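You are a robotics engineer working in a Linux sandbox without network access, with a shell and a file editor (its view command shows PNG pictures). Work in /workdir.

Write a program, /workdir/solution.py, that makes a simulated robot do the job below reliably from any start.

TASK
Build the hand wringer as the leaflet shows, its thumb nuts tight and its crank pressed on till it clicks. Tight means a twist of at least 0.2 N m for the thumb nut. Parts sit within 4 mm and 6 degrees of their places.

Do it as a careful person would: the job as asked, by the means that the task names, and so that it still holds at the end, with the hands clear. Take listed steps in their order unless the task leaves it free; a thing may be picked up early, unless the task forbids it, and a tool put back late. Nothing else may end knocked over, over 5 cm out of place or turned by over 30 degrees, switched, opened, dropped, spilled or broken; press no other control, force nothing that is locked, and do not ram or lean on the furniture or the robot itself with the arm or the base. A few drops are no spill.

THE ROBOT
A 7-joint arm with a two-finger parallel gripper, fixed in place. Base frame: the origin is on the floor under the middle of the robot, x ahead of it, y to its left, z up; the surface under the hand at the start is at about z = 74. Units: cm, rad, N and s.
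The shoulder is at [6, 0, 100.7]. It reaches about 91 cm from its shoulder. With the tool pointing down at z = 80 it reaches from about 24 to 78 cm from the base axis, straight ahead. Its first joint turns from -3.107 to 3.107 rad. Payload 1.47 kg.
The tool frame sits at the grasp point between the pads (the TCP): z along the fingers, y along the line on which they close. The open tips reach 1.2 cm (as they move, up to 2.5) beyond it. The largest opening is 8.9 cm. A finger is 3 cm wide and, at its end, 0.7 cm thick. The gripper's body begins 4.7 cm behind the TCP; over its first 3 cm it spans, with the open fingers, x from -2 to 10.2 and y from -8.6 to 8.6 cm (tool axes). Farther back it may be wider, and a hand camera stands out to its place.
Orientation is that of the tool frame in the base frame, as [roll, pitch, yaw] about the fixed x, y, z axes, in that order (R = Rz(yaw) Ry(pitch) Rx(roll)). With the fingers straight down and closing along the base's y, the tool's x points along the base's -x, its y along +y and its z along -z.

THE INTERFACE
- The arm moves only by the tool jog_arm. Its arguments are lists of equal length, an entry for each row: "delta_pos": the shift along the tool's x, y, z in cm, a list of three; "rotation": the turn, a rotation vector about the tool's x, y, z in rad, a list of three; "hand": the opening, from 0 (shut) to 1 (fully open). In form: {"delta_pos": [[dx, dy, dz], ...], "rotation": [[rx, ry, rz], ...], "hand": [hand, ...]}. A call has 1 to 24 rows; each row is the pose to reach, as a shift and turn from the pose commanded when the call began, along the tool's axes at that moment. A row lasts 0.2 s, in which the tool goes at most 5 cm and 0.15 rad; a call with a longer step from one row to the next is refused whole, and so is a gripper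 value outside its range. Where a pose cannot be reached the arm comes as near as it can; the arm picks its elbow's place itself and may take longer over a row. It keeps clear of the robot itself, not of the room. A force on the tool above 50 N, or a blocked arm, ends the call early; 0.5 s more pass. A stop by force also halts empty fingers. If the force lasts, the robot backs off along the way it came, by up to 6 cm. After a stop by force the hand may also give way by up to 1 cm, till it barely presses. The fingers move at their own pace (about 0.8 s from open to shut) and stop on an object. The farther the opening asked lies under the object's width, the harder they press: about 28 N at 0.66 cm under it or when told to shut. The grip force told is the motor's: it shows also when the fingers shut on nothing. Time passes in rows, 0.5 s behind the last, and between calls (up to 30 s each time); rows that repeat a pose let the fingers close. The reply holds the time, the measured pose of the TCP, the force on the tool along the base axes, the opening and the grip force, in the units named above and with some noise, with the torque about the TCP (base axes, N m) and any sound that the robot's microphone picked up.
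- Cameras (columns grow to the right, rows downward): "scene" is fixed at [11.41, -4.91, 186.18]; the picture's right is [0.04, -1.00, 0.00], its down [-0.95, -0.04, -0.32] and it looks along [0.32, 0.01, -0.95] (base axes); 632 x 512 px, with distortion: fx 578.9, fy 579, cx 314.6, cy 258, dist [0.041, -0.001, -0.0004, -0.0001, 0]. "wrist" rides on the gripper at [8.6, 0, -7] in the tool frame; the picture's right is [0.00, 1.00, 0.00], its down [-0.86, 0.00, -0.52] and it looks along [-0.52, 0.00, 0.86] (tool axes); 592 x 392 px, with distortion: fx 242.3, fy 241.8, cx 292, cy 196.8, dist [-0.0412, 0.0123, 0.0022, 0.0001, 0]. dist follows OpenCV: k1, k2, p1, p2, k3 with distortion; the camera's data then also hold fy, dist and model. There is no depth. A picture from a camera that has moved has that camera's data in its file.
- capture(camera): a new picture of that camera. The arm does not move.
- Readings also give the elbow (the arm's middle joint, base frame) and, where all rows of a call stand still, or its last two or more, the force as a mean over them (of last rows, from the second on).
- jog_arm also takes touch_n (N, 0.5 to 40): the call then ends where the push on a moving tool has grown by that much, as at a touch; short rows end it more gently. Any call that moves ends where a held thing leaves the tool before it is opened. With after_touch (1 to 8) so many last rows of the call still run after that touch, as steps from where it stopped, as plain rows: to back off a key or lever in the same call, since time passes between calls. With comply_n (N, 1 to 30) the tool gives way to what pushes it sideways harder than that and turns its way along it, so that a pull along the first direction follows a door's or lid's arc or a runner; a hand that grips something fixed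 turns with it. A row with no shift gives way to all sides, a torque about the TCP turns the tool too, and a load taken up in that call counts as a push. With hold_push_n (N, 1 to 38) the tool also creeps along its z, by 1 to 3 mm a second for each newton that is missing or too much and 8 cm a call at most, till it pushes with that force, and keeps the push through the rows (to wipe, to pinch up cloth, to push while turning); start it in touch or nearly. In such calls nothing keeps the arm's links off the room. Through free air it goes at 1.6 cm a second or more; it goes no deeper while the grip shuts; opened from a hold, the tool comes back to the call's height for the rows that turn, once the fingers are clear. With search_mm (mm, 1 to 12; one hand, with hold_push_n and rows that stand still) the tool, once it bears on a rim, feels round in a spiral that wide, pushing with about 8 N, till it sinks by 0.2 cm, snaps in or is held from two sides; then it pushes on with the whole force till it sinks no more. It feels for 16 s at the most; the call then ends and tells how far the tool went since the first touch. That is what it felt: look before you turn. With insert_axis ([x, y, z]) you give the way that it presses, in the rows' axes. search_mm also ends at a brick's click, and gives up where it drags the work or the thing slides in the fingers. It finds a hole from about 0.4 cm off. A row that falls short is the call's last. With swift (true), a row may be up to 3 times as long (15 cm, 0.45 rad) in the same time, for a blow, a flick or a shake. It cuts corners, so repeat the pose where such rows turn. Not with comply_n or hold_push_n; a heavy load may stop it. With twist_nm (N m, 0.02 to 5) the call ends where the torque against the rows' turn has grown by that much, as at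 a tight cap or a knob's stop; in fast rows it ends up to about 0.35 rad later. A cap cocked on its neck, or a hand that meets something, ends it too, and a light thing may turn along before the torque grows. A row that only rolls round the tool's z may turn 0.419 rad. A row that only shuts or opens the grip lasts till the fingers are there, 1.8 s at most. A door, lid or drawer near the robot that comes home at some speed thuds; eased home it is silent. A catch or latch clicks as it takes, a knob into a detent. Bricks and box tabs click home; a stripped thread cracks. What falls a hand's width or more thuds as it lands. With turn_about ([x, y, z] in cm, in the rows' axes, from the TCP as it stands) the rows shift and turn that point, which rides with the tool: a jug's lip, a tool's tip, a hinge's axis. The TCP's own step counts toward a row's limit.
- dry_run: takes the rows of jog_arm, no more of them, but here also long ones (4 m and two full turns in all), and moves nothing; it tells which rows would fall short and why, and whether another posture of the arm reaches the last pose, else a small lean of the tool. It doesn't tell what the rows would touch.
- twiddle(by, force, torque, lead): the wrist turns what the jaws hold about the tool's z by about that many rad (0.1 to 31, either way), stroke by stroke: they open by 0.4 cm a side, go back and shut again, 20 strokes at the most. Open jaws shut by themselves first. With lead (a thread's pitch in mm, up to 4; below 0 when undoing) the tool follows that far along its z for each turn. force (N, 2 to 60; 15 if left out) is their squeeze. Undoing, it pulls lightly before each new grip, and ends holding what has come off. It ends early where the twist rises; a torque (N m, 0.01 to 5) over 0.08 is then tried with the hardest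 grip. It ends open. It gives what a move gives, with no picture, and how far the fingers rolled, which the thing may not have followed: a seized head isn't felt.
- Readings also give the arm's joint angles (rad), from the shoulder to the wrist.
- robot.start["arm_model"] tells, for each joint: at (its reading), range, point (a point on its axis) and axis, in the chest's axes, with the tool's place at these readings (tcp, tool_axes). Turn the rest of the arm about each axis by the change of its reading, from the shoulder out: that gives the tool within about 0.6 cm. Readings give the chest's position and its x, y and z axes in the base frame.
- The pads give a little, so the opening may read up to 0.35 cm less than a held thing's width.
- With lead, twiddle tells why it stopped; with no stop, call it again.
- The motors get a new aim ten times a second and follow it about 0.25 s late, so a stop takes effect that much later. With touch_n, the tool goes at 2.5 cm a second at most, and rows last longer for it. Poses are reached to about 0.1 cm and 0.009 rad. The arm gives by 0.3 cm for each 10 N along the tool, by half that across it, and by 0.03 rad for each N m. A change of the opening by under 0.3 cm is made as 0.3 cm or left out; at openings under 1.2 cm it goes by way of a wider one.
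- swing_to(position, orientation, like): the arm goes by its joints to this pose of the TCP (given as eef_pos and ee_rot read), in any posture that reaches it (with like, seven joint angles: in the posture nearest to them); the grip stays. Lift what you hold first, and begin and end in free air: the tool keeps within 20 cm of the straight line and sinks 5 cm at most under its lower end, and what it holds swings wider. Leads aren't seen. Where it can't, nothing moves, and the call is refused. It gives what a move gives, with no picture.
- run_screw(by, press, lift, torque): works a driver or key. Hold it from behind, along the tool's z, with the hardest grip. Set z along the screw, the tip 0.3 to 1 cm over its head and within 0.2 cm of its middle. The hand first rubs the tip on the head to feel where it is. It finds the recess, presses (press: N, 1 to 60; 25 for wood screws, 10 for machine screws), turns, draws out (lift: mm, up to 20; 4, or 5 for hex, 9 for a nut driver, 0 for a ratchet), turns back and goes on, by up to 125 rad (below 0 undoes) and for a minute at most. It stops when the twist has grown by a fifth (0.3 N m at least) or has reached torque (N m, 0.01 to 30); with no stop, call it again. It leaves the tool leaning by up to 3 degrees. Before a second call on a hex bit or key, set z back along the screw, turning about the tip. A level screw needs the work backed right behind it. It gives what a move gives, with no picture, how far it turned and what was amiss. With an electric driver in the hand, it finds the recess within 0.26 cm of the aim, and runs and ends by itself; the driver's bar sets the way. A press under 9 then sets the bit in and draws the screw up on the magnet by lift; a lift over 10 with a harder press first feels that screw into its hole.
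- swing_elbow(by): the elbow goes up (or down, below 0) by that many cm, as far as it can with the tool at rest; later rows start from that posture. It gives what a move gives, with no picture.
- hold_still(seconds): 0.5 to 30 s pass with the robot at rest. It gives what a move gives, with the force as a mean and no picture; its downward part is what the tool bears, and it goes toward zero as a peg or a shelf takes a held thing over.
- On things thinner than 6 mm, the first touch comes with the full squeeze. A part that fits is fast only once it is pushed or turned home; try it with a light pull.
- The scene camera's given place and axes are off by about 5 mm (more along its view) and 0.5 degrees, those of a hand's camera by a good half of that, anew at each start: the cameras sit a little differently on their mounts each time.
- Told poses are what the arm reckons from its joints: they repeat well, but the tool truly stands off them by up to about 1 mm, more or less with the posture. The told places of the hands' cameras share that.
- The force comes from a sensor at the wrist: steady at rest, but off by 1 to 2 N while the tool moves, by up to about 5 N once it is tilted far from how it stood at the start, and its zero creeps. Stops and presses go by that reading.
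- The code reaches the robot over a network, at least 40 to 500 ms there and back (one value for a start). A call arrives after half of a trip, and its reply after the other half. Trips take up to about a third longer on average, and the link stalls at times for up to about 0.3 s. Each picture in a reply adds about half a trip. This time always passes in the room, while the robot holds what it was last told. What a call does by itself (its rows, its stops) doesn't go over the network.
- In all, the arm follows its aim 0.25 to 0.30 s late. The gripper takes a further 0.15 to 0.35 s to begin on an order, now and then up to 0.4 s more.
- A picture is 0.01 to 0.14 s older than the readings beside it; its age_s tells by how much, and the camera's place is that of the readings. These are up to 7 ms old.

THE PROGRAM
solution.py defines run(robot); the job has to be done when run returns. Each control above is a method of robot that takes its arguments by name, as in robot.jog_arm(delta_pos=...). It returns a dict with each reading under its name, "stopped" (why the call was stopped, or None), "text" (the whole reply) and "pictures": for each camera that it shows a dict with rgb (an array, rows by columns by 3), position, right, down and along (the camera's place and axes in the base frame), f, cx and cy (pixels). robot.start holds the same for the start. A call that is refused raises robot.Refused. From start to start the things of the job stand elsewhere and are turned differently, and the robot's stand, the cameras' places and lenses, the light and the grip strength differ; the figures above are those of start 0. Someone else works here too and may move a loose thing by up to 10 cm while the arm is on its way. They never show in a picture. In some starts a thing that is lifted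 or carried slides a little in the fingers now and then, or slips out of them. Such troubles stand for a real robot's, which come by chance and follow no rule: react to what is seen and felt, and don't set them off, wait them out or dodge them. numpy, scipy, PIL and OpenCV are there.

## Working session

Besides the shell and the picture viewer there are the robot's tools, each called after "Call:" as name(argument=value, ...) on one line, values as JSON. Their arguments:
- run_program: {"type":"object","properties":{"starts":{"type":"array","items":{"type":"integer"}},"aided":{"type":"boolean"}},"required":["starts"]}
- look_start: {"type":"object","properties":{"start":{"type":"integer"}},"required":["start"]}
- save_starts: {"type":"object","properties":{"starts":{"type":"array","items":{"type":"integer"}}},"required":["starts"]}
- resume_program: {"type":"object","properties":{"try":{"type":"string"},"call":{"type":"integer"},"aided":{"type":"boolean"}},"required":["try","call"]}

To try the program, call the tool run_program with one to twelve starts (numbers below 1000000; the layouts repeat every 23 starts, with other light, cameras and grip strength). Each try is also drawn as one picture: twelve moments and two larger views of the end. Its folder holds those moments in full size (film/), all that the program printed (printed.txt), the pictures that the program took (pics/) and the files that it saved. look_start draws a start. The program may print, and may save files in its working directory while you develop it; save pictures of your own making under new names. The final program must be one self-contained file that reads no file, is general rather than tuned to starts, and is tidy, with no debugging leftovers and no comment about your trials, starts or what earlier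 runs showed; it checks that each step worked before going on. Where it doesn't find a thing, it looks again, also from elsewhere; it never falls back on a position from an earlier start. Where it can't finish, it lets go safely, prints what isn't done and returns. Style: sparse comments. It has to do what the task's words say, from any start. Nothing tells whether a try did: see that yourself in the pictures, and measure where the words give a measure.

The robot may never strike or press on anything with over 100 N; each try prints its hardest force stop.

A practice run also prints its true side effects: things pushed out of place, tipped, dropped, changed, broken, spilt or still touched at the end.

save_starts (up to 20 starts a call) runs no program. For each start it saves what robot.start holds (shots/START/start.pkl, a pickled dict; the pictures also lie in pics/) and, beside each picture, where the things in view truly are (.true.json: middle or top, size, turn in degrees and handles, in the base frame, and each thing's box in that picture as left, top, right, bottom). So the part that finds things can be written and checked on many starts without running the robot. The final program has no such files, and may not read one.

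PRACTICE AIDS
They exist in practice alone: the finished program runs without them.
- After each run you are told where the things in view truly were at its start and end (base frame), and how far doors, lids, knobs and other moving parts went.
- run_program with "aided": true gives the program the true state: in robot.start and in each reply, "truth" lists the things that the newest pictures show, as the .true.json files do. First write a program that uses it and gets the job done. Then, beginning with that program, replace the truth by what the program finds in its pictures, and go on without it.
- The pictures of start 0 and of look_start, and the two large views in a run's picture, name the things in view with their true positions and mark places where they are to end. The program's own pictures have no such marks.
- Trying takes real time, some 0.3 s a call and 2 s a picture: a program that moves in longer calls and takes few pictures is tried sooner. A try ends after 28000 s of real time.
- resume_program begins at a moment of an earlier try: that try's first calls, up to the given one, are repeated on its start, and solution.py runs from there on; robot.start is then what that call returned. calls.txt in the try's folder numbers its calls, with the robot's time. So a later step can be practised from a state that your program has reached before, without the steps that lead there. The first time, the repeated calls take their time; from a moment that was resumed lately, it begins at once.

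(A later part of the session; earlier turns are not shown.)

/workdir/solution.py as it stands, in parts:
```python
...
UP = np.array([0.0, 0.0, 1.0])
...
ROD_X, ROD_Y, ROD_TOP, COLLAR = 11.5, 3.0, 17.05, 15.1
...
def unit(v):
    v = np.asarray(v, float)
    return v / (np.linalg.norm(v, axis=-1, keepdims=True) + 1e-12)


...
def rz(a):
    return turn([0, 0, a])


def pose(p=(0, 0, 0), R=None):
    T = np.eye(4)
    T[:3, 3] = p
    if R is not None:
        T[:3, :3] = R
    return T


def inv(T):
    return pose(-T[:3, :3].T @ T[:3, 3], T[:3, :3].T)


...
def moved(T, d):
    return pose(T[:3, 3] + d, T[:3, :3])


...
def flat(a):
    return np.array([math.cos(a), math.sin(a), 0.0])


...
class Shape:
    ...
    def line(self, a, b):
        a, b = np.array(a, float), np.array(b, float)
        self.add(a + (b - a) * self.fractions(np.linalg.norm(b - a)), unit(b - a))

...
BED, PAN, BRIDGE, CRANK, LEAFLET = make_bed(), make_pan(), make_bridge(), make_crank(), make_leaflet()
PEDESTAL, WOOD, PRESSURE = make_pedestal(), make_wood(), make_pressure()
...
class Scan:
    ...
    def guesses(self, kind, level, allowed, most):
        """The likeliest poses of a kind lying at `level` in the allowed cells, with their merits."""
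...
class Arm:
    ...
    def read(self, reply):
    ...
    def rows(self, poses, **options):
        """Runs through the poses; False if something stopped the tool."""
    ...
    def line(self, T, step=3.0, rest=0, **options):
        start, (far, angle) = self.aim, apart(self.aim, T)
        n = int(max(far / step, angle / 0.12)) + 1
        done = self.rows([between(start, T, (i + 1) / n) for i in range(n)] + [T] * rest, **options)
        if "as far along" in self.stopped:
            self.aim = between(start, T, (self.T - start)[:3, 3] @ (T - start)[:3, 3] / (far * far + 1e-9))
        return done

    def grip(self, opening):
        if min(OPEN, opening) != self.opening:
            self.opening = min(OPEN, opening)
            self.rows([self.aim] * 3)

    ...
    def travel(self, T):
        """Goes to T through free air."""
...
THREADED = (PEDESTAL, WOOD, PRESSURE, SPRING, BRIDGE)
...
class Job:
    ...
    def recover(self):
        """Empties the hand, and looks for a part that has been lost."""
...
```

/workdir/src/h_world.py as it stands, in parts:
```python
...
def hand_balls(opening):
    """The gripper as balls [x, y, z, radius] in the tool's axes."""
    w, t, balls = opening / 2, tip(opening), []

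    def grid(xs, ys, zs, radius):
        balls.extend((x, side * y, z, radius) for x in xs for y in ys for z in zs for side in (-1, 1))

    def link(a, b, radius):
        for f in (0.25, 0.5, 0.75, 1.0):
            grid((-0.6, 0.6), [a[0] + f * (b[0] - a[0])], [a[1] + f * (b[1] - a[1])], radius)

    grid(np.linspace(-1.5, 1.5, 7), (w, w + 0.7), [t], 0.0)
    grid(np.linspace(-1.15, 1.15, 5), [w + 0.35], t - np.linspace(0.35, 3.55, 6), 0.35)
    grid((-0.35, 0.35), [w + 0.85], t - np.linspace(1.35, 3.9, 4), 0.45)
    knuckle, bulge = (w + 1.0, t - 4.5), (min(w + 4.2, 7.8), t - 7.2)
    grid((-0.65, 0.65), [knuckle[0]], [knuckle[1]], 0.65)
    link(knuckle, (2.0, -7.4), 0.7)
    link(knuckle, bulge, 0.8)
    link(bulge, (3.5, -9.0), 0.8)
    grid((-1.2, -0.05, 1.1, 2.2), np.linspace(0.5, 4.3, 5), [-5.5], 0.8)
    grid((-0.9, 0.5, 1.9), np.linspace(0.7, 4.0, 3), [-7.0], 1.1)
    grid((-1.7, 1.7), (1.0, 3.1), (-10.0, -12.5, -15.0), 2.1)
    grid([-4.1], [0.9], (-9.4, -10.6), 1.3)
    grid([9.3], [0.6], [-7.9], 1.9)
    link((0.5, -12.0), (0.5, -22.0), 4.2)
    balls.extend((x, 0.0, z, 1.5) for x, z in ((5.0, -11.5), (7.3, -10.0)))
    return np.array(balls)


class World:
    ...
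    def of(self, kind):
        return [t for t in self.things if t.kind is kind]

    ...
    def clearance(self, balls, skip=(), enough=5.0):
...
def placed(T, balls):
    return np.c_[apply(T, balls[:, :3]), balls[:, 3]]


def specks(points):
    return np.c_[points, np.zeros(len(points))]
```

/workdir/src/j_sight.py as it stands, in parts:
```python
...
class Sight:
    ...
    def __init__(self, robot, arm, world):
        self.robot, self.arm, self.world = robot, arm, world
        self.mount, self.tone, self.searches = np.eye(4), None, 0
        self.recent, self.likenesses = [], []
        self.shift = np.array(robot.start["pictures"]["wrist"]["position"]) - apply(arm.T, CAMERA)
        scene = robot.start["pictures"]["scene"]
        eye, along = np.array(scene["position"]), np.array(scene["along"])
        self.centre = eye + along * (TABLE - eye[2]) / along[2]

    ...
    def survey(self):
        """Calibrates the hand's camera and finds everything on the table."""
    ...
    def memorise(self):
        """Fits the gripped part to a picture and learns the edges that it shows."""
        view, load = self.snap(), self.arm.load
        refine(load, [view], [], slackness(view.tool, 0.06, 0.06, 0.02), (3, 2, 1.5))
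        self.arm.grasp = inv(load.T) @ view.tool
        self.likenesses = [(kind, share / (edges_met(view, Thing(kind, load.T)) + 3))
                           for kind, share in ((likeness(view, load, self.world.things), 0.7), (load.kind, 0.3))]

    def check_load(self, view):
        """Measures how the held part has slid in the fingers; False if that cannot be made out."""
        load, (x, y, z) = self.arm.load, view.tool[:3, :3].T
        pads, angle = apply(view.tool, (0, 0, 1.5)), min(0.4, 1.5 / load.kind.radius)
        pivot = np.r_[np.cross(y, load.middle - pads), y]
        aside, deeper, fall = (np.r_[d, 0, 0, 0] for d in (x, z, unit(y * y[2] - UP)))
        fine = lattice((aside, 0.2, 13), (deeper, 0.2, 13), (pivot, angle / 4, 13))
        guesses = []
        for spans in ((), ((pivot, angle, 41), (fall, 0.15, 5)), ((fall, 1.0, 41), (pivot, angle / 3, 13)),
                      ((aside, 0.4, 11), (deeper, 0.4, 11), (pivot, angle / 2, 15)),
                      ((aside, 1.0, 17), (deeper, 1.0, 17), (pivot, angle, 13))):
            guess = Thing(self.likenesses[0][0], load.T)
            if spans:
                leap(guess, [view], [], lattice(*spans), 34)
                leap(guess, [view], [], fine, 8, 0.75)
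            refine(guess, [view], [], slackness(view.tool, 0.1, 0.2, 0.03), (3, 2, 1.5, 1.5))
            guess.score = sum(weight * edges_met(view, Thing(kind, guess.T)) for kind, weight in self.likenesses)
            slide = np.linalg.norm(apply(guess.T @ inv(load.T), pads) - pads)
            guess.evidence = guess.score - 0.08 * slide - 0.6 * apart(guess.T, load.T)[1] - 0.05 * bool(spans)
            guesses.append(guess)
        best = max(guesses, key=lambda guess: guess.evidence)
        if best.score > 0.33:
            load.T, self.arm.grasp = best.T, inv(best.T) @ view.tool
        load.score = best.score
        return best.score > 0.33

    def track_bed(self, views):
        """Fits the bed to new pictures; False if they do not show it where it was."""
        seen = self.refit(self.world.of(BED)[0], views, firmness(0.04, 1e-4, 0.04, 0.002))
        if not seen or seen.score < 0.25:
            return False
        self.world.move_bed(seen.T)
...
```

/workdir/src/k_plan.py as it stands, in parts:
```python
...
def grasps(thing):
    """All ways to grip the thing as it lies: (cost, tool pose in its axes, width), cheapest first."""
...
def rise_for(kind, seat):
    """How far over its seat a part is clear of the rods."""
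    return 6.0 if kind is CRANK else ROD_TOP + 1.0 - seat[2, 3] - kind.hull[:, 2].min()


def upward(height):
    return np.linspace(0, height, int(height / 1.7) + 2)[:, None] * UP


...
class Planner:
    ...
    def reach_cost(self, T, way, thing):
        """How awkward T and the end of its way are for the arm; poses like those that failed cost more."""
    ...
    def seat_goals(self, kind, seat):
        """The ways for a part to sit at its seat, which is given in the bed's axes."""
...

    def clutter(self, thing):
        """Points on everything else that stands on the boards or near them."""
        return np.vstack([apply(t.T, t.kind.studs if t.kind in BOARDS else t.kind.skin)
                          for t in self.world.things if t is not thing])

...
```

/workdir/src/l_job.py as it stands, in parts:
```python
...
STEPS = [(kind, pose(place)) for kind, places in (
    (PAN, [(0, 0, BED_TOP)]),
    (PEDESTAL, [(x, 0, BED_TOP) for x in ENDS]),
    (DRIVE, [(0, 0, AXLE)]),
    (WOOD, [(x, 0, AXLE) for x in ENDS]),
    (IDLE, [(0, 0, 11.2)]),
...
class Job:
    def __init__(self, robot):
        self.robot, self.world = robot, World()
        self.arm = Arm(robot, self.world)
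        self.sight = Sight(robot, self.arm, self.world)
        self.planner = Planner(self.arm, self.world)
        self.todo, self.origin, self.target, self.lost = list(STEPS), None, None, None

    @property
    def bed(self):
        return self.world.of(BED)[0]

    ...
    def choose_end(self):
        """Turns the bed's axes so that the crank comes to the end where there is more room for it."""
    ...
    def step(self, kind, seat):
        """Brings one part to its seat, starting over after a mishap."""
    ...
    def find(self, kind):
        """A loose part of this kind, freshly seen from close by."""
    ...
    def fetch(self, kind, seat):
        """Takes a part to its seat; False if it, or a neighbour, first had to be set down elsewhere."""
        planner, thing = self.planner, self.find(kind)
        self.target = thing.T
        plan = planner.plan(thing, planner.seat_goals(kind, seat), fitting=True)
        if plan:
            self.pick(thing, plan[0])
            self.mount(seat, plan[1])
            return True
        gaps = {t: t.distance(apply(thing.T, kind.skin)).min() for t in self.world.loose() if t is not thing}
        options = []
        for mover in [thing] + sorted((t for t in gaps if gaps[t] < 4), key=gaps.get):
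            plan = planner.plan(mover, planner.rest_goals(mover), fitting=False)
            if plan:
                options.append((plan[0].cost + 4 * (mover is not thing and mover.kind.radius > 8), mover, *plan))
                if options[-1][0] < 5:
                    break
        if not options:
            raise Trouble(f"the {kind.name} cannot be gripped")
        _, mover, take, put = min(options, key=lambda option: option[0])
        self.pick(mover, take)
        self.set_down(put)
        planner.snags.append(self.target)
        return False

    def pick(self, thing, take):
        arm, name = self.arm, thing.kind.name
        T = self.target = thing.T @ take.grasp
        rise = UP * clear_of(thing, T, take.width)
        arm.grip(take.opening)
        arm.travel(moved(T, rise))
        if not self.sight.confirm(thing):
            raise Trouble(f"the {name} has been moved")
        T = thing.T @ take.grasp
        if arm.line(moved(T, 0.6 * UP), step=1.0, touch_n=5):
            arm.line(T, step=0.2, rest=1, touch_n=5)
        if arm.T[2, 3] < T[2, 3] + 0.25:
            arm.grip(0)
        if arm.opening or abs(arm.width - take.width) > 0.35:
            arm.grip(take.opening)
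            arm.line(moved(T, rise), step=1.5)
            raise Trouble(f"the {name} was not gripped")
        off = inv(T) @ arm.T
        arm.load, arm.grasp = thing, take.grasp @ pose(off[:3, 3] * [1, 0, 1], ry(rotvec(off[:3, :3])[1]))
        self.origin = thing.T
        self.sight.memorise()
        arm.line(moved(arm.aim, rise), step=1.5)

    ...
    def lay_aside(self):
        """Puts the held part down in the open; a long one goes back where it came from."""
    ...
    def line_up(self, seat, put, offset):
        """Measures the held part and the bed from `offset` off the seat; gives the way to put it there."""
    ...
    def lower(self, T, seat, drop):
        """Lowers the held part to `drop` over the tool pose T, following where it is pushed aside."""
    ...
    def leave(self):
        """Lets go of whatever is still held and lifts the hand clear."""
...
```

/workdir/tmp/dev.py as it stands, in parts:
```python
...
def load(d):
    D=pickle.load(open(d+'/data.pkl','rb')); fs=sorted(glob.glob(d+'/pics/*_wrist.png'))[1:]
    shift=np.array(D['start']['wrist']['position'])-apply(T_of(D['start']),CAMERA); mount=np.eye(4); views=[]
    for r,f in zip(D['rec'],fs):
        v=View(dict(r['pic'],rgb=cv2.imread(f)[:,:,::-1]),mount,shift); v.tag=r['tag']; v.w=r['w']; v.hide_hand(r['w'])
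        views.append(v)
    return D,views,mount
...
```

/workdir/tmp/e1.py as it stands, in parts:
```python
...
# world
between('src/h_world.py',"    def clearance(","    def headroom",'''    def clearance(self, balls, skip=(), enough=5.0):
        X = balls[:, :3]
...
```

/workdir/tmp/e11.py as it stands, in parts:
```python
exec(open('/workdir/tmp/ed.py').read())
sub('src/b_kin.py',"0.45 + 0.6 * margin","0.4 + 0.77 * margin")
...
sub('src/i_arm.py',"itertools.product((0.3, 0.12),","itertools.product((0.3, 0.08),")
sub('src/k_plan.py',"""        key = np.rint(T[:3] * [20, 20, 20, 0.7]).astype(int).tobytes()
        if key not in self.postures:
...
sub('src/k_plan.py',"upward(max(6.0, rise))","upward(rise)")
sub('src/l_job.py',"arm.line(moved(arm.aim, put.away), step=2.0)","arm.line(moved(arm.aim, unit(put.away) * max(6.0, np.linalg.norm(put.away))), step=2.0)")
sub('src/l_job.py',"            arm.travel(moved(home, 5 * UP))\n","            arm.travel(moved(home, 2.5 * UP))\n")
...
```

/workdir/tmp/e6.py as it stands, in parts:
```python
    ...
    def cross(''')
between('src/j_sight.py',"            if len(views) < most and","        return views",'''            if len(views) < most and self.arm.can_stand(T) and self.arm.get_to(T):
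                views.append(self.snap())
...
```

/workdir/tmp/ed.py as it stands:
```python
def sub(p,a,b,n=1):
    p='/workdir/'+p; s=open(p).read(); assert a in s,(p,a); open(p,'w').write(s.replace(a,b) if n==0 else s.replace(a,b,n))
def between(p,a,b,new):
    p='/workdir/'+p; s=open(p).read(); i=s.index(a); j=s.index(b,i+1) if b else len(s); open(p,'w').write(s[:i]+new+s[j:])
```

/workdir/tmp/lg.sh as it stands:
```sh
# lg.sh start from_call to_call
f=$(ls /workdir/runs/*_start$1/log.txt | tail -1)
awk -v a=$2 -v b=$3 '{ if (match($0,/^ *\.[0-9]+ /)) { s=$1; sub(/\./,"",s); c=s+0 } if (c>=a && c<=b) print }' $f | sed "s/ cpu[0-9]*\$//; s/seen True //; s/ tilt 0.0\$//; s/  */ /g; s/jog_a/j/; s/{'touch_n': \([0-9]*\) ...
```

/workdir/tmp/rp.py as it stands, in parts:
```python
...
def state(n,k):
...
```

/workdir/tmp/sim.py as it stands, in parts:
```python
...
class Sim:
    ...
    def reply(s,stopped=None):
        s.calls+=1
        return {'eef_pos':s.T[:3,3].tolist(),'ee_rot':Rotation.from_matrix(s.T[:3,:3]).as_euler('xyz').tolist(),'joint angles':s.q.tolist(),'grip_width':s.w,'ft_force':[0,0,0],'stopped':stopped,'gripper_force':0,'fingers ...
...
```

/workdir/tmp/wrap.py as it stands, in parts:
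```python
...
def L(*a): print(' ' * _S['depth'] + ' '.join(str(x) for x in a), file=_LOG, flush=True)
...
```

View /workdir/runs/025_start288/film.png

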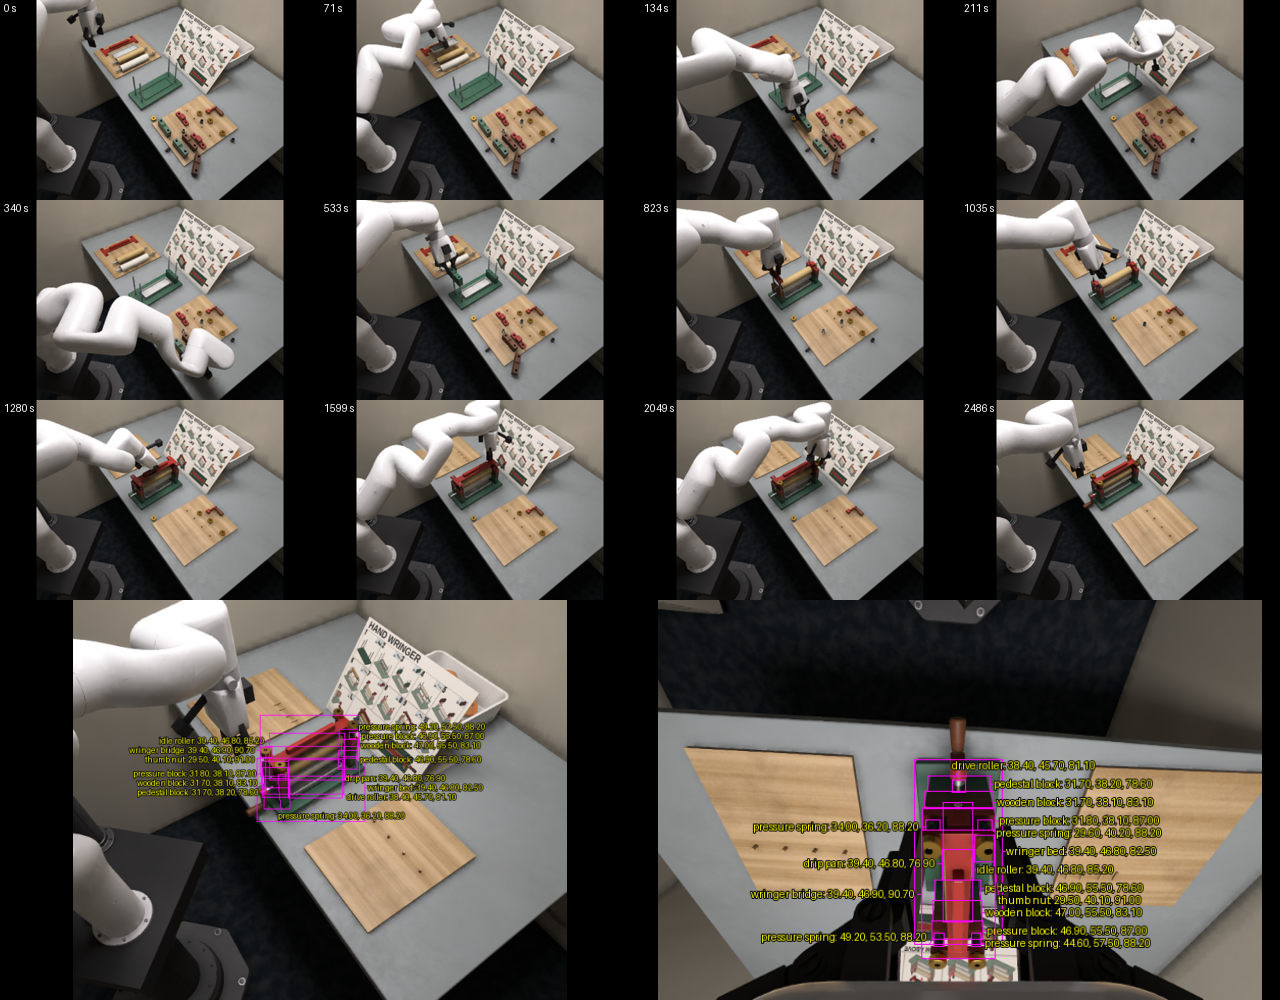

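```bash
cd /workdir && export OMP_NUM_THREADS=1 OPENBLAS_NUM_THREADS=1 && cp -r src tmp/src_025 && python3 - <<'E'
exec(open('tmp/ed.py').read())
sub('src/h_world.py','''    grid((-0.35, 0.35), [w + 0.85], t - np.linspace(1.35, 3.9, 4), 0.45)
''','''    grid((-0.35, 0.35), [w + 1.0], t - np.linspace(1.35, 3.9, 4), 0.5)
''')
sub('src/h_world.py','''    grid([-4.1], [0.9], (-9.4, -10.6), 1.3)
''','''    grid([-4.1], [0.9], (-9.4, -10.6), 1.3)
    for x, z in ((-2.8, -6.6), (-3.9, -7.6), (-5.0, -8.6)):
        grid([x], (0.55, 1.6), [z], 0.7)
''')
sub('src/j_sight.py','''        self.recent, self.likenesses = [], []''','''        self.recent, self.likenesses, self.grasp = [], [], None''')
sub('src/j_sight.py','''        self.arm.grasp = inv(load.T) @ view.tool
        self.likenesses''','''        self.grasp = self.arm.grasp = inv(load.T) @ view.tool
        self.likenesses''')
sub('src/j_sight.py','''        load, (x, y, z) = self.arm.load, view.tool[:3, :3].T
''','''        load, (x, y, z) = self.arm.load, view.tool[:3, :3].T
        load.T = view.tool @ inv(self.grasp)
''')
sub('src/j_sight.py','''        if best.score > 0.33:
            load.T, self.arm.grasp = best.T, inv(best.T) @ view.tool
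        load.score = best.score
        return best.score > 0.33
''','''        load.score = best.score
        if best.score < 0.33:
            return False
        load.T, self.arm.grasp = best.T, inv(best.T) @ view.tool
        if best is not guesses[0]:
            self.grasp = self.arm.grasp
        return True
''')
sub('src/k_plan.py','''    def clutter(self, thing):''','''    def drag(self, pan):
        """Where closed fingers go into the pan and how they move to give it room; None if it has enough."""
        def room(shift):
            T = moved(pan.T, shift * across)
            return self.world.clearance(np.vstack([placed(T @ grasp, hand_balls(7.0)), placed(T, rim)]), [pan], 0.3)

        across, rim = unit(pan.T[:3, 1] * [1, 1, 0]), specks(PAN.points * [1, 1, 0] + 0.6 * UP)
        for _, grasp, _ in grasps(pan):
            T = moved(pan.T @ grasp, 0.4 * UP)
            if self.reach_cost(T, upward(5), pan) < np.inf:
                shift = max(np.arange(-2.4, 2.5, 0.3), key=lambda s: room(s) - 0.02 * abs(s))
                return (T, across * (shift + 1.9 * np.sign(shift))) if room(shift) > room(0) + 0.2 else None
        return None

    def clutter(self, thing):''')
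sub('src/l_job.py','''        self.target = thing.T
        plan = planner.plan(thing''','''        self.target = thing.T
        drag = kind is PAN and self.drags < 3 and planner.drag(thing)
        if drag:
            self.drag(*drag)
            return False
        plan = planner.plan(thing''')
sub('src/l_job.py','''        self.todo, self.origin, self.target, self.lost = list(STEPS), None, None, None
''','''        self.todo, self.origin, self.target, self.lost = list(STEPS), None, None, None
        self.drags = 0
''')
sub('src/l_job.py','''    def pick(self, thing, take):''','''    def drag(self, T, shift):
        """Slides the pan from inside, away from what leaves no room for a finger beside it."""
        arm = self.arm
        self.drags += 1
        arm.travel(moved(T, 6 * UP))
        arm.grip(0)
        if arm.line(T, step=0.5, touch_n=4):
            arm.line(moved(T, shift), step=0.3, rest=1, touch_n=6)
            arm.line(moved(arm.aim, -1.2 * unit(shift)))
        arm.line(moved(arm.aim, 6 * UP))

    def pick(self, thing, take):''')
E
bash tmp/mk.sh; cat > tmp/exp1.py <<'E'
def _run(robot):
    job=Job(robot); arm=job.arm
    job.sight.survey(); job.choose_end()
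    job.step(*STEPS[0])
    for kind,seat,offs in ((BRIDGE,STEPS[13][1],[(0,0),(0,.15),(0,-.15),(.18,0),(0,.28),(-.3,.25)]),(PEDESTAL,STEPS[1][1],[(0,.2),(.3,.25)])):
        thing=job.find(kind); plan=job.planner.plan(thing,job.planner.seat_goals(kind,seat),True); job.pick(thing,plan[0]); put=plan[1]
        meet=ROD_TOP-seat[2,3]; rise=rise_for(kind,seat)
        for o in offs:
            put=job.line_up(seat,put,rise*UP); T=moved(put.goal@arm.grasp,job.bed.T[:3,:2]@o)
            arm.line(moved(T,UP*(meet+.4)),rest=2)
            ok=arm.line(moved(T,UP*(meet-2)),step=.12,rest=1,touch_n=7)
            L('EXP',kind.name,o,ok,'depth %.2f'%(meet-(arm.T-T)[2,3]))
            if not ok:
                t0=arm.reply['time']; A=arm.T
                arm.rows([arm.aim]*3,hold_push_n=8,search_mm=5,insert_axis=(arm.aim[:3,:3].T@-UP).tolist())
                L('EXP search',(arm.T-A)[:3,3]@job.bed.T[:3,:3],'t',arm.reply['time']-t0,arm.reply['text'][:900].replace('\n',' | '),list(arm.reply))
                arm.aim=A=arm.T; arm.rows([arm.aim]*2); L('EXP rest',(arm.T-A)[:3,3])
            arm.line(moved(arm.aim,UP*(rise-(arm.aim-T)[2,3])),step=1.0)
        job.lay_aside()
    job.leave()
E
cat src/*.py tmp/wrap.py tmp/exp1.py > solution.py; python3 -c "import runpy; runpy.run_path('solution.py')"; python3 -c "
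exec(open('/workdir/tmp/rp.py').read())
for n,k in ((266,12),(266,17),(267,12),(288,12)):
    j=state(n,k); d=j.planner.drag(j.world.of(PAN)[0]); print(d and (d[0][:3,3],d[0][2,2],d[1]))
"
```

```text
ok
(array([12.36, 68.64, 78.2 ]), np.float64(-0.9999993549498983), array([-1.95,  2.01,  0.  ]))
(array([ 6.9 , 62.96, 78.23]), np.float64(-0.9999988555917972), array([-1.95,  2.01,  0.  ]))
(array([15.72, 70.77, 78.13]), np.float64(-0.9999979620028691), array([-2.  ,  1.96,  0.  ]))
(array([13.  , 74.45, 78.06]), np.float64(-0.978101469021995), array([-2.06,  1.9 , -0.  ]))
```

Call:
run_program(starts=[266], aided=true)

```text
start 266: the program ran to its end; ended at 149 s after 66 calls; force stops 0; side effects: none; picture: runs/026_start266/film.png
truly, at the start (base frame, cm): wringer bed middle [38.3, 40.7, 82.5], turned -107.0 degrees; drip pan middle [12.4, 68.7, 75.7], turned 44.0 degrees; pedestal block middle [48.6, 15.0, 77.4], turned 43.0 degrees; wooden block middle [52.5, 18.9, 76.9], turned 43.0 degrees; pressure block middle [56.4, 22.8, 76.7], turned 43.0 degrees; pedestal block middle [57.4, 6.2, 77.4], turned 47.0 degrees; wooden block middle [61.3, 10.1, 76.9], turned 47.0 degrees; pressure block middle [65.2, 14.0, 76.7], turned 47.0 degrees; drive roller middle [22.0, 59.0, 76.9], turned -46.0 degrees; idle roller middle [17.0, 63.9, 76.9], turned -46.0 degrees; wringer bridge middle [6.8, 74.4, 76.2], turned 44.0 degrees; pressure spring middle [59.1, 32.5, 76.1], turned 141.0 degrees; pressure spring middle [64.8, 21.4, 76.1], turned 121.0 degrees; pressure spring middle [76.4, 23.5, 76.1], turned 25.0 degrees; pressure spring middle [77.3, 13.2, 75.2], turned -108.0 degrees; thumb nut middle [44.6, 23.9, 74.8], turned -171.0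 degrees
truly, at the end (base frame, cm): wringer bed middle [38.3, 40.7, 82.5], turned -107.0 degrees; drip pan middle [38.3, 40.8, 76.9], turned 73.0 degrees; pedestal block middle [48.6, 15.0, 77.4], turned 43.0 degrees; wooden block middle [52.5, 18.9, 76.9], turned 43.0 degrees; pressure block middle [56.4, 22.8, 76.7], turned 43.0 degrees; pedestal block middle [57.4, 6.2, 77.4], turned 47.0 degrees; wooden block middle [61.3, 10.1, 76.9], turned 47.0 degrees; pressure block middle [65.2, 14.0, 76.7], turned 47.0 degrees; drive roller middle [22.0, 59.0, 76.9], turned -46.0 degrees; idle roller middle [17.0, 63.9, 76.9], turned -46.0 degrees; wringer bridge middle [6.8, 74.4, 76.2], turned 44.0 degrees; pressure spring middle [59.1, 32.5, 76.1], turned 141.0 degrees; pressure spring middle [64.8, 21.4, 76.1], turned 121.0 degrees; pressure spring middle [76.4, 23.5, 76.1], turned 25.0 degrees; pressure spring middle [77.3, 13.2, 75.2], turned -108.0 degrees; thumb nut middle [44.6, 23.9, 74.8], turned -171.0 degrees
84, in pick
    arm.line(moved(arm.aim, rise), step=1.5)
    ~~~~~~~~^^^^^^^^^^^^^^^^^^^^^^^^^^^^^^^^
  File "solution.py", line 1191, in line
    done = self.rows([between(start, T, (i + 1) / n) for i in range(n)] + [T] * rest, **options)
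  File "solution.py", line 1184, in rows
    if not self.after(reply, poses[i:i + 24][-1]):
           ~~~~~~~~~~^^^^^^^^^^^^^^^^^^^^^^^^^^^^
  File "solution.py", line 1174, in after
    raise Lost(lost)
<run_path>.Lost: the bridge slipped out of the fingers
```

```bash
cd /workdir && bash tmp/lg.sh 266 17 66 150 | grep -v "swing\|^ *snap" | grep -v "^ *File\|^ *[a-z~^]*[~^]" | head -52
```

```text
 look drip pan [12.36 68.64 75.68] yaw 44.1 tilt 0.1 s0.69 terr [-0.04 -0.06 -0.02]
 .23 j 3 [0. 0. 0.] t64 [12.35 68.61 84.14] F [0.01 -0.04 0.05] [-0.01 -0.02 0.0] w 0.0 
 .24 j 13 [-0.01 -0. 6. ] T4 t67 [12.43 68.58 78.13] F [0.1 0.1 -0.1] [0.01 0.03 0.0] w 0.0 
 .25 j 11 [-0. 2.8 0. ] T6 t70 [10.42 70.57 78.17] F [0.2 -0.1 -0.1] [0.04 0.05 -0.01] w 0.0 
 .26 j 1 [ 0. -1.2 -0. ] t71 [11.19 69.69 78.18] F [0.5 0.0 0.2] [0.0 0.08 0.0] w 0.0 
 .27 j 3 [ 0.01 0. -6. ] t72 [11.27 69.74 84.17] F [-0.1 0.2 0.5] [0.0 -0.02 0.0] w 0.0 
 .28 j 3 [0. 0. 0.] t75 [11.3 69.74 84.14] F [0.07 0.09 -0.03] [0.02 0.01 0.01] w 8.88 
 look at drip pan [12.36 68.64 75.68] yaw 44.1 tilt 0.1 s0.69 terr [-0.04 -0.06 -0.02]
 look drip pan [11.7 69.3 75.69] yaw 43.5 tilt 0.1 s0.67 terr [-0.1 -0. -0.01]
 plan 0.5+0.1 w5.6/7.0/7.0 l0/-0 p[0. 0. 0.7] drop 0.0
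 > pick
 .33 j 3 [0. 0. 0.] t85 [12.5 68.71 90.13] F [0.04 -0.14 0.03] [0.05 0.01 0.02] w 7.0 
 .34 j 3 [-0.86 -0.93 7.29] t87 [11.72 69.26 82.87] F [-0.1 -0.1 0.2] [0.02 -0.01 0.0] w 7.0 
 confirm True s0.69 d[ 0.02 0.02 -0.03] a[-0.19 0.62 0. ] terr [-0.07 0.02 -0.04]
 .36 j 5 [0.06 0.01 4.43] T5 t90 [11.78 69.39 78.43] F [0.1 -0.2 0.1] [0.06 0.02 0.0] w 7.0 
 .37 j 4 [0.01 0. 0.6 ] T5 t92 [11.8 69.36 77.87] F [0.1 0.0 0.2] [0.02 0.01 0.0] w 7.0 
 .38 j 3 [0. 0. 0.] t94 [11.8 69.38 77.89] F [0.05 -0.27 1.06] [-0.29 0.09 0.07] w 5.6 
 memorise d[ 0.03 -0. -0.02] a[-0.05 0.35 -0.01] terr [-0.07 0.02 0.01]
 .40 j 4 [-0.06 -0.03 -5. ] t96 [11.73 69.41 82.85] F [0.0 -0.6 -0.3] [0.13 0.02 -0.01] w 5.6 
 > mount
 .41 j 7 [ -2.43 1.91 -14.98] t98 [11.51 66.35 97.77] F [0.3 -0.1 -0.9] [0.02 0.04 0.01] w 5.6 
 .43 j 2 [ 0.01 -0. 2.82] t102 [38.29 40.8 94.97] F [0.2 0.3 -0.2] [-0.03 0.04 0.01] w 5.6 
 check_load True s0.86 d[-0. -0. 0.01] a[ 0.24 0.06 -0. ] terr [-0.01 0.03 -0.05]
 track_bed False seen False s0.00 d[0.02 0.04 0.01] a[ 0. 0. -0.02]
 > find_bed ()
 .45 j 6 [-0.01 12. -5. ] t105 [49.78 37.24 100.0] F [0.1 -0.2 -0.6] [0.06 0.03 0.0] w 5.6 
 track_bed True s0.72 d[0.01 0.04 0.05] a[-0. 0. 0.]
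 find_bed []
 .47 j 6 [ 0.06 -12.01 4.93] t107 [38.32 40.83 95.06] F [0.1 -0.1 -0.9] [0.02 0.01 -0.01] w 5.6 
 check_load True s0.86 d[ 0. -0. 0.] a[ 0.01 -0. 0.01] terr [-0. 0.05 -0.02]
 track_bed False seen False s0.00 d[-0. -0. 0.] a[-0. 0. -0.03]
 > to [38.3 40.81 79.07]
 .49 j 16 [ 0.07 -0.05 14.95] T6 t115 [38.3 40.84 80.11] F [-0.1 -0.2 -0.2] [0.05 -0.01 0.01] w 5.6 
 .50 j 12 [ 0. -0.01 1.3 ] T6 t118 [38.32 40.87 79.1] F [0.0 0.3 3.4] [0.16 0.16 0.04] w 5.6 
 lower True left [0.02 0.06 0.03]
 .51 j 3 [0. 0. 0.] t121 [38.29 40.85 78.8] F [-0.04 -0.37 0.59] [0.08 0.01 0.0] w 7.0 
 .52 j 8 [ -0.05 0.08 -15.95] t123 [38.2 40.81 94.69] F [0.0 -0.4 -0.3] [0.06 0.01 0.02] w 7.0 
 track_bed True s0.72 d[ 0.01 -0.02 0.01] a[-0. 0. 0.01]
 check_seat True s0.75 d[0.03 0.09 0.21] a[ 0.22 -0.08 -0.01] terr [-0. -0.06 -0.05]
step done
.54 j 3 [0. 0. 0.] t125 [38.33 40.85 94.71] F [0.0 -0.25 0.02] [0.06 -0.01 0.0] w 8.88 
look at bridge [ 6.77 74.42 76.3 ] yaw 44.0 tilt 0.1 s0.73 terr [-0.03 0.02 0.1 ]
look bridge [ 6.78 74.42 76.3 ] yaw 44.1 tilt 0.1 s0.73 terr [-0.02 0.02 0.1 ]
plan 0.6+0.1 w1.4/2.8/2.8 l-12/-12 p[0. 0. 1.9] drop 0.0
> pick
 .59 j 3 [0. 0. 0.] t137 [6.66 68.09 91.74] F [0.28 0.05 -0.03] [0.02 0.09 0.05] w 2.76 
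 confirm True s0.71 d[-0.01 -0.02 0. ] a[ 0.25 0.08 -0.02] terr [-0.03 -0. 0.1 ]
 .62 j 5 [-0.93 0.02 4.3 ] T5 t143 [6.37 74.03 79.9] F [0.1 0.0 -0.1] [0.01 0.02 0.01] w 2.76 
 .63 j 4 [-0.12 0. 0.59] T5 t144 [6.36 74.07 79.32] F [0.0 -0.1 0.0] [0.02 0.02 0.03] w 2.76 
 .64 j 3 [0. 0. 0.] t146 [6.37 74.07 79.34] F [0.38 -0.15 0.28] [0.13 0.0 0.02] w 1.4 
 memorise d[ 0.03 0.02 -0.04] a[0.08 0.1 0.01] terr [-0.04 0.02 0.15]
 .66 j 4 [ 1.04 -0.02 -4.89] t148 [6.41 74.04 84.28] F [0.4 -0.3 -0.4] [0.06 0.06 0.04] w 0.0 row 4: the held thing left the tool; the commanded pose 
```

```bash
cd /workdir && cat > tmp/exp1.py <<'E'
def _run(robot):
    job=Job(robot); arm=job.arm
    job.sight.survey(); job.choose_end()
    for kind,seat,offs in ((BRIDGE,STEPS[13][1],[(0,0),(0,.15),(0,-.15),(.18,0),(0,.28),(-.3,.25)]),(PEDESTAL,STEPS[1][1],[(0,.2),(.3,.25)])):
      for _ in range(4):
       try:
        job.recover()
        thing=job.find(kind); plan=job.planner.plan(thing,job.planner.seat_goals(kind,seat),True); job.pick(thing,plan[0]); put=plan[1]
        meet=ROD_TOP-seat[2,3]; rise=rise_for(kind,seat)
        while offs:
            o=offs[0]
            put=job.line_up(seat,put,rise*UP); T=moved(put.goal@arm.grasp,job.bed.T[:3,:2]@o)
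            arm.line(moved(T,UP*(meet+.4)),rest=2)
            ok=arm.line(moved(T,UP*(meet-2)),step=.12,rest=1,touch_n=7); offs.pop(0)
            L('EXP',kind.name,o,ok,'depth %.2f'%(meet-(arm.T-T)[2,3]))
            if not ok:
                t0=arm.reply['time']; A=arm.T
                arm.rows([arm.aim]*3,hold_push_n=8,search_mm=5,insert_axis=(arm.aim[:3,:3].T@-UP).tolist())
                L('EXP search',(arm.T-A)[:3,3]@job.bed.T[:3,:3],'t',arm.reply['time']-t0,arm.reply['text'][:900].replace('\n',' | '),list(arm.reply))
                arm.aim=A=arm.T; arm.rows([arm.aim]*2); L('EXP rest',(arm.T-A)[:3,3])
            arm.line(moved(arm.aim,UP*(rise-(arm.aim-T)[2,3])),step=1.0)
        job.lay_aside(); break
       except Lost as e: job.lost=e.thing
       except Trouble: pass
    job.leave()
E
cat src/*.py tmp/wrap.py tmp/exp1.py > solution.py; python3 -c "import runpy; runpy.run_path('solution.py')"
```

```text
(no output)
```

Call:
run_program(starts=[269], aided=true)

```text
start 269: the program ran to its end; ended at 309 s after 134 calls; force stops 0; side effects: none; picture: runs/027_start269/film.png
truly, at the start (base frame, cm): wringer bed middle [34.9, 44.3, 82.5], turned 79.0 degrees; drip pan middle [11.0, 70.1, 75.7], turned 46.0 degrees; pedestal block middle [45.1, 18.5, 77.4], turned 43.0 degrees; wooden block middle [49.0, 22.4, 76.9], turned 43.0 degrees; pressure block middle [74.8, 18.0, 76.4], turned -118.0 degrees; pedestal block middle [53.9, 9.8, 77.4], turned 47.0 degrees; wooden block middle [57.8, 13.7, 76.9], turned 47.0 degrees; pressure block middle [61.7, 17.5, 76.7], turned 47.0 degrees; drive roller middle [20.9, 60.6, 76.9], turned -44.0 degrees; idle roller middle [15.8, 65.4, 76.9], turned -44.0 degrees; wringer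 bridge middle [5.3, 75.7, 76.2], turned 46.0 degrees; pressure spring middle [46.5, 10.3, 75.2], turned -7.0 degrees; pressure spring middle [57.7, 22.5, 76.1], turned 36.0 degrees; pressure spring middle [66.1, 27.1, 76.1], turned 164.0 degrees; pressure spring middle [71.9, 13.2, 75.2], turned 78.0 degrees; thumb nut middle [38.7, 23.9, 74.8], turned 13.0 degrees
truly, at the end (base frame, cm): wringer bed middle [34.8, 44.2, 82.5], turned 79.0 degrees; drip pan middle [11.0, 70.1, 75.7], turned 46.0 degrees; pedestal block middle [59.5, 37.0, 77.4], turned -56.0 degrees; wooden block middle [49.0, 22.4, 76.9], turned 43.0 degrees; pressure block middle [74.8, 18.0, 76.4], turned -118.0 degrees; pedestal block middle [53.9, 9.8, 77.4], turned 47.0 degrees; wooden block middle [57.8, 13.7, 76.9], turned 47.0 degrees; pressure block middle [61.7, 17.5, 76.7], turned 47.0 degrees; drive roller middle [20.9, 60.6, 76.9], turned -44.0 degrees; idle roller middle [15.8, 65.4, 76.9], turned -44.0 degrees; wringer bridge middle [5.4, 75.8, 76.2], turned 45.0 degrees; pressure spring middle [46.5, 10.3, 75.2], turned -7.0 degrees; pressure spring middle [57.7, 22.5, 76.1], turned 36.0 degrees; pressure spring middle [66.1, 27.1, 76.1], turned 164.0 degrees; pressure spring middle [71.9, 13.2, 75.2], turned 78.0 degrees; thumb nut middle [38.7, 23.9, 74.8], turned 13.0 degrees
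```

```bash
cd /workdir && f=runs/027_start269/log.txt; grep -m1 "EXP search" $f | cut -c1-1400; grep "EXP\|!!\|hold_push\|check_load\|track_bed True" $f | sed 's/{.*}//; s/  */ /g' | cut -c1-190 | head -70
```

```text
EXP search [ 0.01  0.01 -8.  ] t 12.600000000000009 time: 99.9 | eef_pos: [34.74, 43.48, 86.11] | ee_rot: [3.138, -0.375, 1.373] | ft_force: [0.2, -0.5, -3.0] | mean force: [0.24, -0.46, -2.97] | moment: [0.0, 0.05, 0.04] | grip_width: 1.39 | gripper_force: 27.7 | joint angles: [1.035, 0.148, -0.058, 2.316, 0.431, 0.358, -0.775] | elbow: [11.1, 8.02, 128.9] | joints allow a turn about the tool's z of: [4.189, -2.443] | chest position: [0.0, -0.0, 100.7] | chest axes: [[1.0, 0.0, 0.0], [0.0, 1.0, 0.0], [0.0, 0.0, 1.0]] ['stopped', 'text', 'time', 'eef_pos', 'ee_rot', 'ft_force', 'mean force', 'moment', 'grip_width', 'gripper_force', 'joint angles', 'elbow', "joints allow a turn about the tool's z of", 'chest position', 'chest axes', 'truth', 'pictures']
check_load True s0.86 d[-0. -0. -0.02] a[-0.17 -0.04 -0.05] terr [ 0.09 -0.01 0.2 ] tilt 0.0 cpu0
track_bed True seen True s0.78 d[0.01 0.01 0.06] a[ 0. 0. -0.03] cpu0
EXP bridge (0, 0) False depth 1.09
.37 jog_a 3 [0. 0. 0.] t100 [34.74, 43.48, 86.11] F [0.24, -0.46, -2.97] [0.0, 0.05, 0.04] w 1.39 
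EXP search [ 0.01 0.01 -8. ] t 12.600000000000009 time: 99.9 | eef_pos: [34.74, 43.48, 86.11] | ee_rot: [3.138, -0.375, 1.373] | ft_force: [0.2, -0.5, -3.0] | mean force: [0.24, -0.46, -2.97
EXP rest [0. 0. 0.]
check_load True s0.84 d[-0.01 0. -0.02] a[-0.17 -0.5 -0.03] terr [ 0.03 -0.04 0.26] tilt 0.0 cpu0
track_bed True seen True s0.81 d[-0.02 -0.02 0.03] a[-0. 0. 0.] cpu0
EXP bridge (0, 0.15) False depth 1.06
.44 jog_a 3 [0. 0. 0.] t122 [34.86, 43.31, 86.09] F [1.21, -0.72, -0.59] [0.01, 0.02, -0.06] w 1.39 
EXP search [-0.11 -0.23 -8.05] t 11.400000000000006 time: 121.9 | eef_pos: [34.86, 43.31, 86.09] | ee_rot: [-3.08, -0.363, 1.354] | ft_force: [1.0, -0.4, -2.8] | mean force: [1.21, -0.72, -0
EXP rest [ 0.02 -0.01 0.01]
check_load True s0.72 d[-0.21 0. 0.11] a[-0.24 -4.52 -0.01] terr [ 0.03 -0.12 0.15] tilt 6.0 cpu0
track_bed True seen True s0.86 d[-0.04 -0.01 0.02] a[-0. 0. 0.11] cpu0
check_load True s0.89 d[0.15 0.01 0. ] a[-0.57 -1.58 -0.12] terr [ 0. -0. 0.16] tilt 2.0 cpu0
track_bed True seen True s0.82 d[-0.02 -0.02 0.01] a[0. 0. 0.] cpu0
EXP bridge (0, -0.15) False depth 1.11
.53 jog_a 3 [0. 0. 0.] t146 [34.82, 43.13, 86.14] F [0.22, 0.11, -2.66] [0.01, 0.07, 0.0] w 1.39 
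EXP search [ 0.05 -0.01 -7.99] t 12.699999999999989 time: 146.5 | eef_pos: [34.82, 43.13, 86.14] | ee_rot: [-3.124, -0.485, 1.374] | ft_force: [0.2, -0.1, -3.1] | mean force: [0.22, 0.11, -2
EXP rest [0. 0. 0.]
check_load True s0.73 d[-0.18 -0.02 0.17] a[ 0.29 -4.26 0.22] terr [-0.01 -0.07 0.09] tilt 5.0 cpu0
track_bed True seen True s0.83 d[-0. -0.02 0.01] a[-0. 0. 0.03] cpu0
check_load True s0.70 d[ 0.02 -0.01 -0.01] a[ 0.11 -0.17 0.09] terr [ 0.03 -0.03 0.09] tilt 1.0 cpu0
track_bed True seen True s0.84 d[ 0. -0. 0.01] a[-0. 0. -0.02] cpu0
EXP bridge (0.18, 0) False depth 0.05
.62 jog_a 3 [0. 0. 0.] t167 [34.68, 43.01, 87.33] F [0.5, 0.6, -1.28] [0.16, -0.02, 0.05] w 1.39 
EXP search [-0.04 -0.05 -8. ] t 10.600000000000023 time: 167.3 | eef_pos: [34.68, 43.01, 87.33] | ee_rot: [-3.107, -0.496, 1.36] | ft_force: [0.8, 1.7, -2.6] | mean force: [0.5, 0.6, -1.28] 
EXP rest [ 0.01 0. -0.01]
check_load True s0.71 d[ 0.08 0.01 -0.1 ] a[-0.03 -1.15 -0.44] terr [ 0.05 -0.06 0.24] tilt 2.0 cpu0
track_bed True seen True s0.66 d[-0.01 -0.02 0.01] a[-0. 0. -0.02] cpu0
EXP bridge (0, 0.28) False depth -0.06
.69 jog_a 3 [0. 0. 0.] t186 [34.6, 42.64, 87.26] F [0.32, -0.23, -1.02] [0.0, 0.06, 0.04] w 1.39 
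EXP search [-0.19 -0.28 -8.03] t 10.800000000000011 time: 186.5 | eef_pos: [34.6, 42.64, 87.26] | ee_rot: [-3.138, -0.58, 1.37] | ft_force: [0.4, -0.2, -3.1] | mean force: [0.32, -0.23, -1.0
EXP rest [0. 0. 0.]
check_load True s0.61 d[-0.17 -0.02 0.03] a[ 0.13 -1.7 0.23] terr [ 0.04 -0.22 0.13] tilt 4.0 cpu0
track_bed True seen True s0.84 d[ 0.01 -0.03 -0. ] a[-0. 0. -0.03] cpu0
EXP bridge (-0.3, 0.25) False depth 0.01
.76 jog_a 3 [0. 0. 0.] t198 [34.3, 42.7, 94.72] F [-0.05, -0.52, 2.18] [0.17, 0.04, 0.0] w 1.39 row 3: it sank and bears again, or is held from two sides; the commanded pose is now the measu
EXP search [ 0.04 -0.03 -0.58] t 3.0999999999999943 time: 198.1 | eef_pos: [34.3, 42.7, 94.72] | ee_rot: [-3.136, -0.595, 1.36] | ft_force: [0.7, 0.1, -2.2] | mean force: [-0.05, -0.52, 2.18
EXP rest [0.02 0.03 0. ]
 check_load True s0.71 d[0.08 0.03 0.06] a[ 0.23 -1.38 0.07] terr [-0.08 0.03 0.15] tilt 2.0 cpu0
check_load True s0.84 d[ 0.01 0. -0. ] a[0.05 0.03 0.03] terr [0.01 0.01 0.05] tilt 0.0 cpu0
track_bed True seen True s0.77 d[-0. -0.07 -0.04] a[-0. -0. 0.09] cpu0
EXP pedestal block (0, 0.2) True depth 1.95
check_load True s0.82 d[ 0. 0. -0.] a[ 0.02 0.05 -0.02] terr [0.09 0.02 0.06] tilt 0.0 cpu0
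track_bed True seen True s0.75 d[-0. 0.01 -0. ] a[-0. 0. 0.] cpu0
EXP pedestal block (0.3, 0.25) False depth -0.02
.121 jog_a 3 [0. 0. 0.] t288 [32.64, 32.91, 89.24] F [-0.1, 0.07, 0.18] [-0.01, -0.05, 0.01] w 2.21 
EXP search [-0.35 -0.2 -8.01] t 11.200000000000045 time: 287.6 | eef_pos: [32.64, 32.91, 89.24] | ee_rot: [-3.137, -0.01, -0.191] | ft_force: [-0.4, 0.0, -1.8] | mean force: [-0.1, 0.07, 0.1
EXP rest [0. 0. 0.]
 check_load True s0.76 d[-0.01 -0. 0. ] a[-0.05 -0.09 0.14] terr [0.11 0.03 0.09] tilt 0.0 cpu0
```

```bash
cd /workdir && python3 - <<'E'
exec(open('tmp/ed.py').read())
between('src/l_job.py','    def lower(self, T, seat, drop):','    def start_thread','''    def lower(self, T, seat, drop):
        """Lowers the held part to `drop` over the tool pose T, following where it is pushed aside."""
        arm, kind, meet = self.arm, self.arm.load.kind, ROD_TOP - seat[2, 3]
        # Blocks that come down on a roller's shaft keep outward, off its shoulder.
        outward = 0.1 * np.sign(seat[0, 3]) * self.bed.T[:3, 0] * (kind in (WOOD, PRESSURE))
        legs, push = [(1.0, 1.0, outward), (-0.3, 0.12, outward)], 6
        if kind in THREADED:
            legs, push = [(meet + 0.4, 0.3, 0), (meet - 0.7, 0.12, 0)] + legs, 9
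        drift = np.zeros(3)
        for tries in range(4):
            if tries:
                self.wiggle(0.4 if kind is BRIDGE else 0.22)
            for height, step, aside in legs:
                goal = moved(T, UP * max(height, drop or height) + aside + drift)
                if (arm.aim - goal)[2, 3] > 0.05 and not arm.line(goal, step=step, rest=1, touch_n=push):
                    break
            if (arm.T - T)[2, 3] < drop + 0.35:
                return True
            drift += (arm.T - arm.aim)[:3, 3] * [1, 1, 0]
            if np.linalg.norm(drift) > 0.35:
                break
        return False

    def wiggle(self, depth):
        """Presses a part that has caught on an edge lightly down, circling and turning it a little."""
        start, middle = self.arm.T, pose(self.arm.load.middle)
        swell = np.minimum(np.arange(1, 23) / 8, np.arange(22)[::-1] / 3).clip(0, 1)
        self.arm.rows([middle @ pose(0.2 * s * flat(0.9 * i) - UP * depth * min(1.0, 0.3 + i / 12),
                                     rz(0.01 * s * math.sin(0.55 * i))) @ inv(middle) @ start
                       for i, s in enumerate(swell)])

''')
E
cat > tmp/exp1.py <<'E'
def _run(robot):
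    job=Job(robot); arm=job.arm
    job.sight.survey(); job.choose_end()
    for kind,seat,offs in ((BRIDGE,STEPS[13][1],[(0,0,0),(0,.12,0),(0,-.12,0),(.1,0,0),(-.1,0,0),(0,0,.008),(0,.06,-.008),(0,.25,0),(.2,0,0)]),(PEDESTAL,STEPS[1][1],[(.3,0,0),(0,-.35,0)])):
      for _ in range(4):
       try:
        job.recover()
        thing=job.find(kind); plan=job.planner.plan(thing,job.planner.seat_goals(kind,seat),True); job.pick(thing,plan[0]); put=plan[1]
        meet=ROD_TOP-seat[2,3]; rise=rise_for(kind,seat)
        while offs:
            o=offs[0]
            put=job.line_up(seat,put,rise*UP); T=moved(put.goal@pose(R=rz(o[2]))@arm.grasp,job.bed.T[:3,:2]@o[:2])
            arm.line(moved(T,UP*(meet+.4)),rest=2); out=[]
            for i in range(4):
                if i: job.wiggle(0.4 if kind is BRIDGE else .22); out.append('w%.2f F%s'%(meet-(arm.T-T)[2,3],arm.force))
                ok=arm.line(moved(T,UP*(meet-2)),step=.12,rest=1,touch_n=9); out.append('%.2f'%(meet-(arm.T-T)[2,3]))
                if ok: break
            offs.pop(0)
            L('EXP',kind.name,o,ok,*out)
            arm.line(moved(arm.aim,UP*(rise-(arm.aim-T)[2,3])),step=1.0)
        job.lay_aside(); break
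       except Lost as e: job.lost=e.thing
       except Trouble: pass
    job.leave()
E
cat src/*.py tmp/wrap.py tmp/exp1.py > solution.py; python3 -c "import runpy; runpy.run_path('solution.py')"
```

```text
(no output)
```

Call:
run_program(starts=[269], aided=true)

```text
start 269: the program ran to its end; ended at 365 s after 167 calls; force stops 0; side effects: none; picture: runs/028_start269/film.png
truly, at the start (base frame, cm): wringer bed middle [34.9, 44.3, 82.5], turned 79.0 degrees; drip pan middle [11.0, 70.1, 75.7], turned 46.0 degrees; pedestal block middle [45.1, 18.5, 77.4], turned 43.0 degrees; wooden block middle [49.0, 22.4, 76.9], turned 43.0 degrees; pressure block middle [74.8, 18.0, 76.4], turned -118.0 degrees; pedestal block middle [53.9, 9.8, 77.4], turned 47.0 degrees; wooden block middle [57.8, 13.7, 76.9], turned 47.0 degrees; pressure block middle [61.7, 17.5, 76.7], turned 47.0 degrees; drive roller middle [20.9, 60.6, 76.9], turned -44.0 degrees; idle roller middle [15.8, 65.4, 76.9], turned -44.0 degrees; wringer bridge middle [5.3, 75.7, 76.2], turned 46.0 degrees; pressure spring middle [46.5, 10.3, 75.2], turned -7.0 degrees; pressure spring middle [57.7, 22.5, 76.1], turned 36.0 degrees; pressure spring middle [66.1, 27.1, 76.1], turned 164.0 degrees; pressure spring middle [71.9, 13.2, 75.2], turned 78.0 degrees; thumb nut middle [38.7, 23.9, 74.8], turned 13.0 degrees
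truly, at the end (base frame, cm): wringer bed middle [34.9, 44.3, 82.5], turned 79.0 degrees; drip pan middle [11.0, 70.1, 75.7], turned 46.0 degrees; pedestal block middle [59.5, 37.0, 77.4], turned -55.0 degrees; wooden block middle [49.0, 22.4, 76.9], turned 43.0 degrees; pressure block middle [74.8, 18.0, 76.4], turned -118.0 degrees; pedestal block middle [53.9, 9.8, 77.4], turned 47.0 degrees; wooden block middle [57.8, 13.7, 76.9], turned 47.0 degrees; pressure block middle [61.7, 17.5, 76.7], turned 47.0 degrees; drive roller middle [20.9, 60.6, 76.9], turned -44.0 degrees; idle roller middle [15.8, 65.4, 76.9], turned -44.0 degrees; wringer bridge middle [5.3, 75.7, 76.2], turned 45.0 degrees; pressure spring middle [46.5, 10.3, 75.2], turned -7.0 degrees; pressure spring middle [57.7, 22.5, 76.1], turned 36.0 degrees; pressure spring middle [66.1, 27.1, 76.1], turned 164.0 degrees; pressure spring middle [71.9, 13.2, 75.2], turned 78.0 degrees; thumb nut middle [38.7, 23.9, 74.8], turned 13.0 degrees
```

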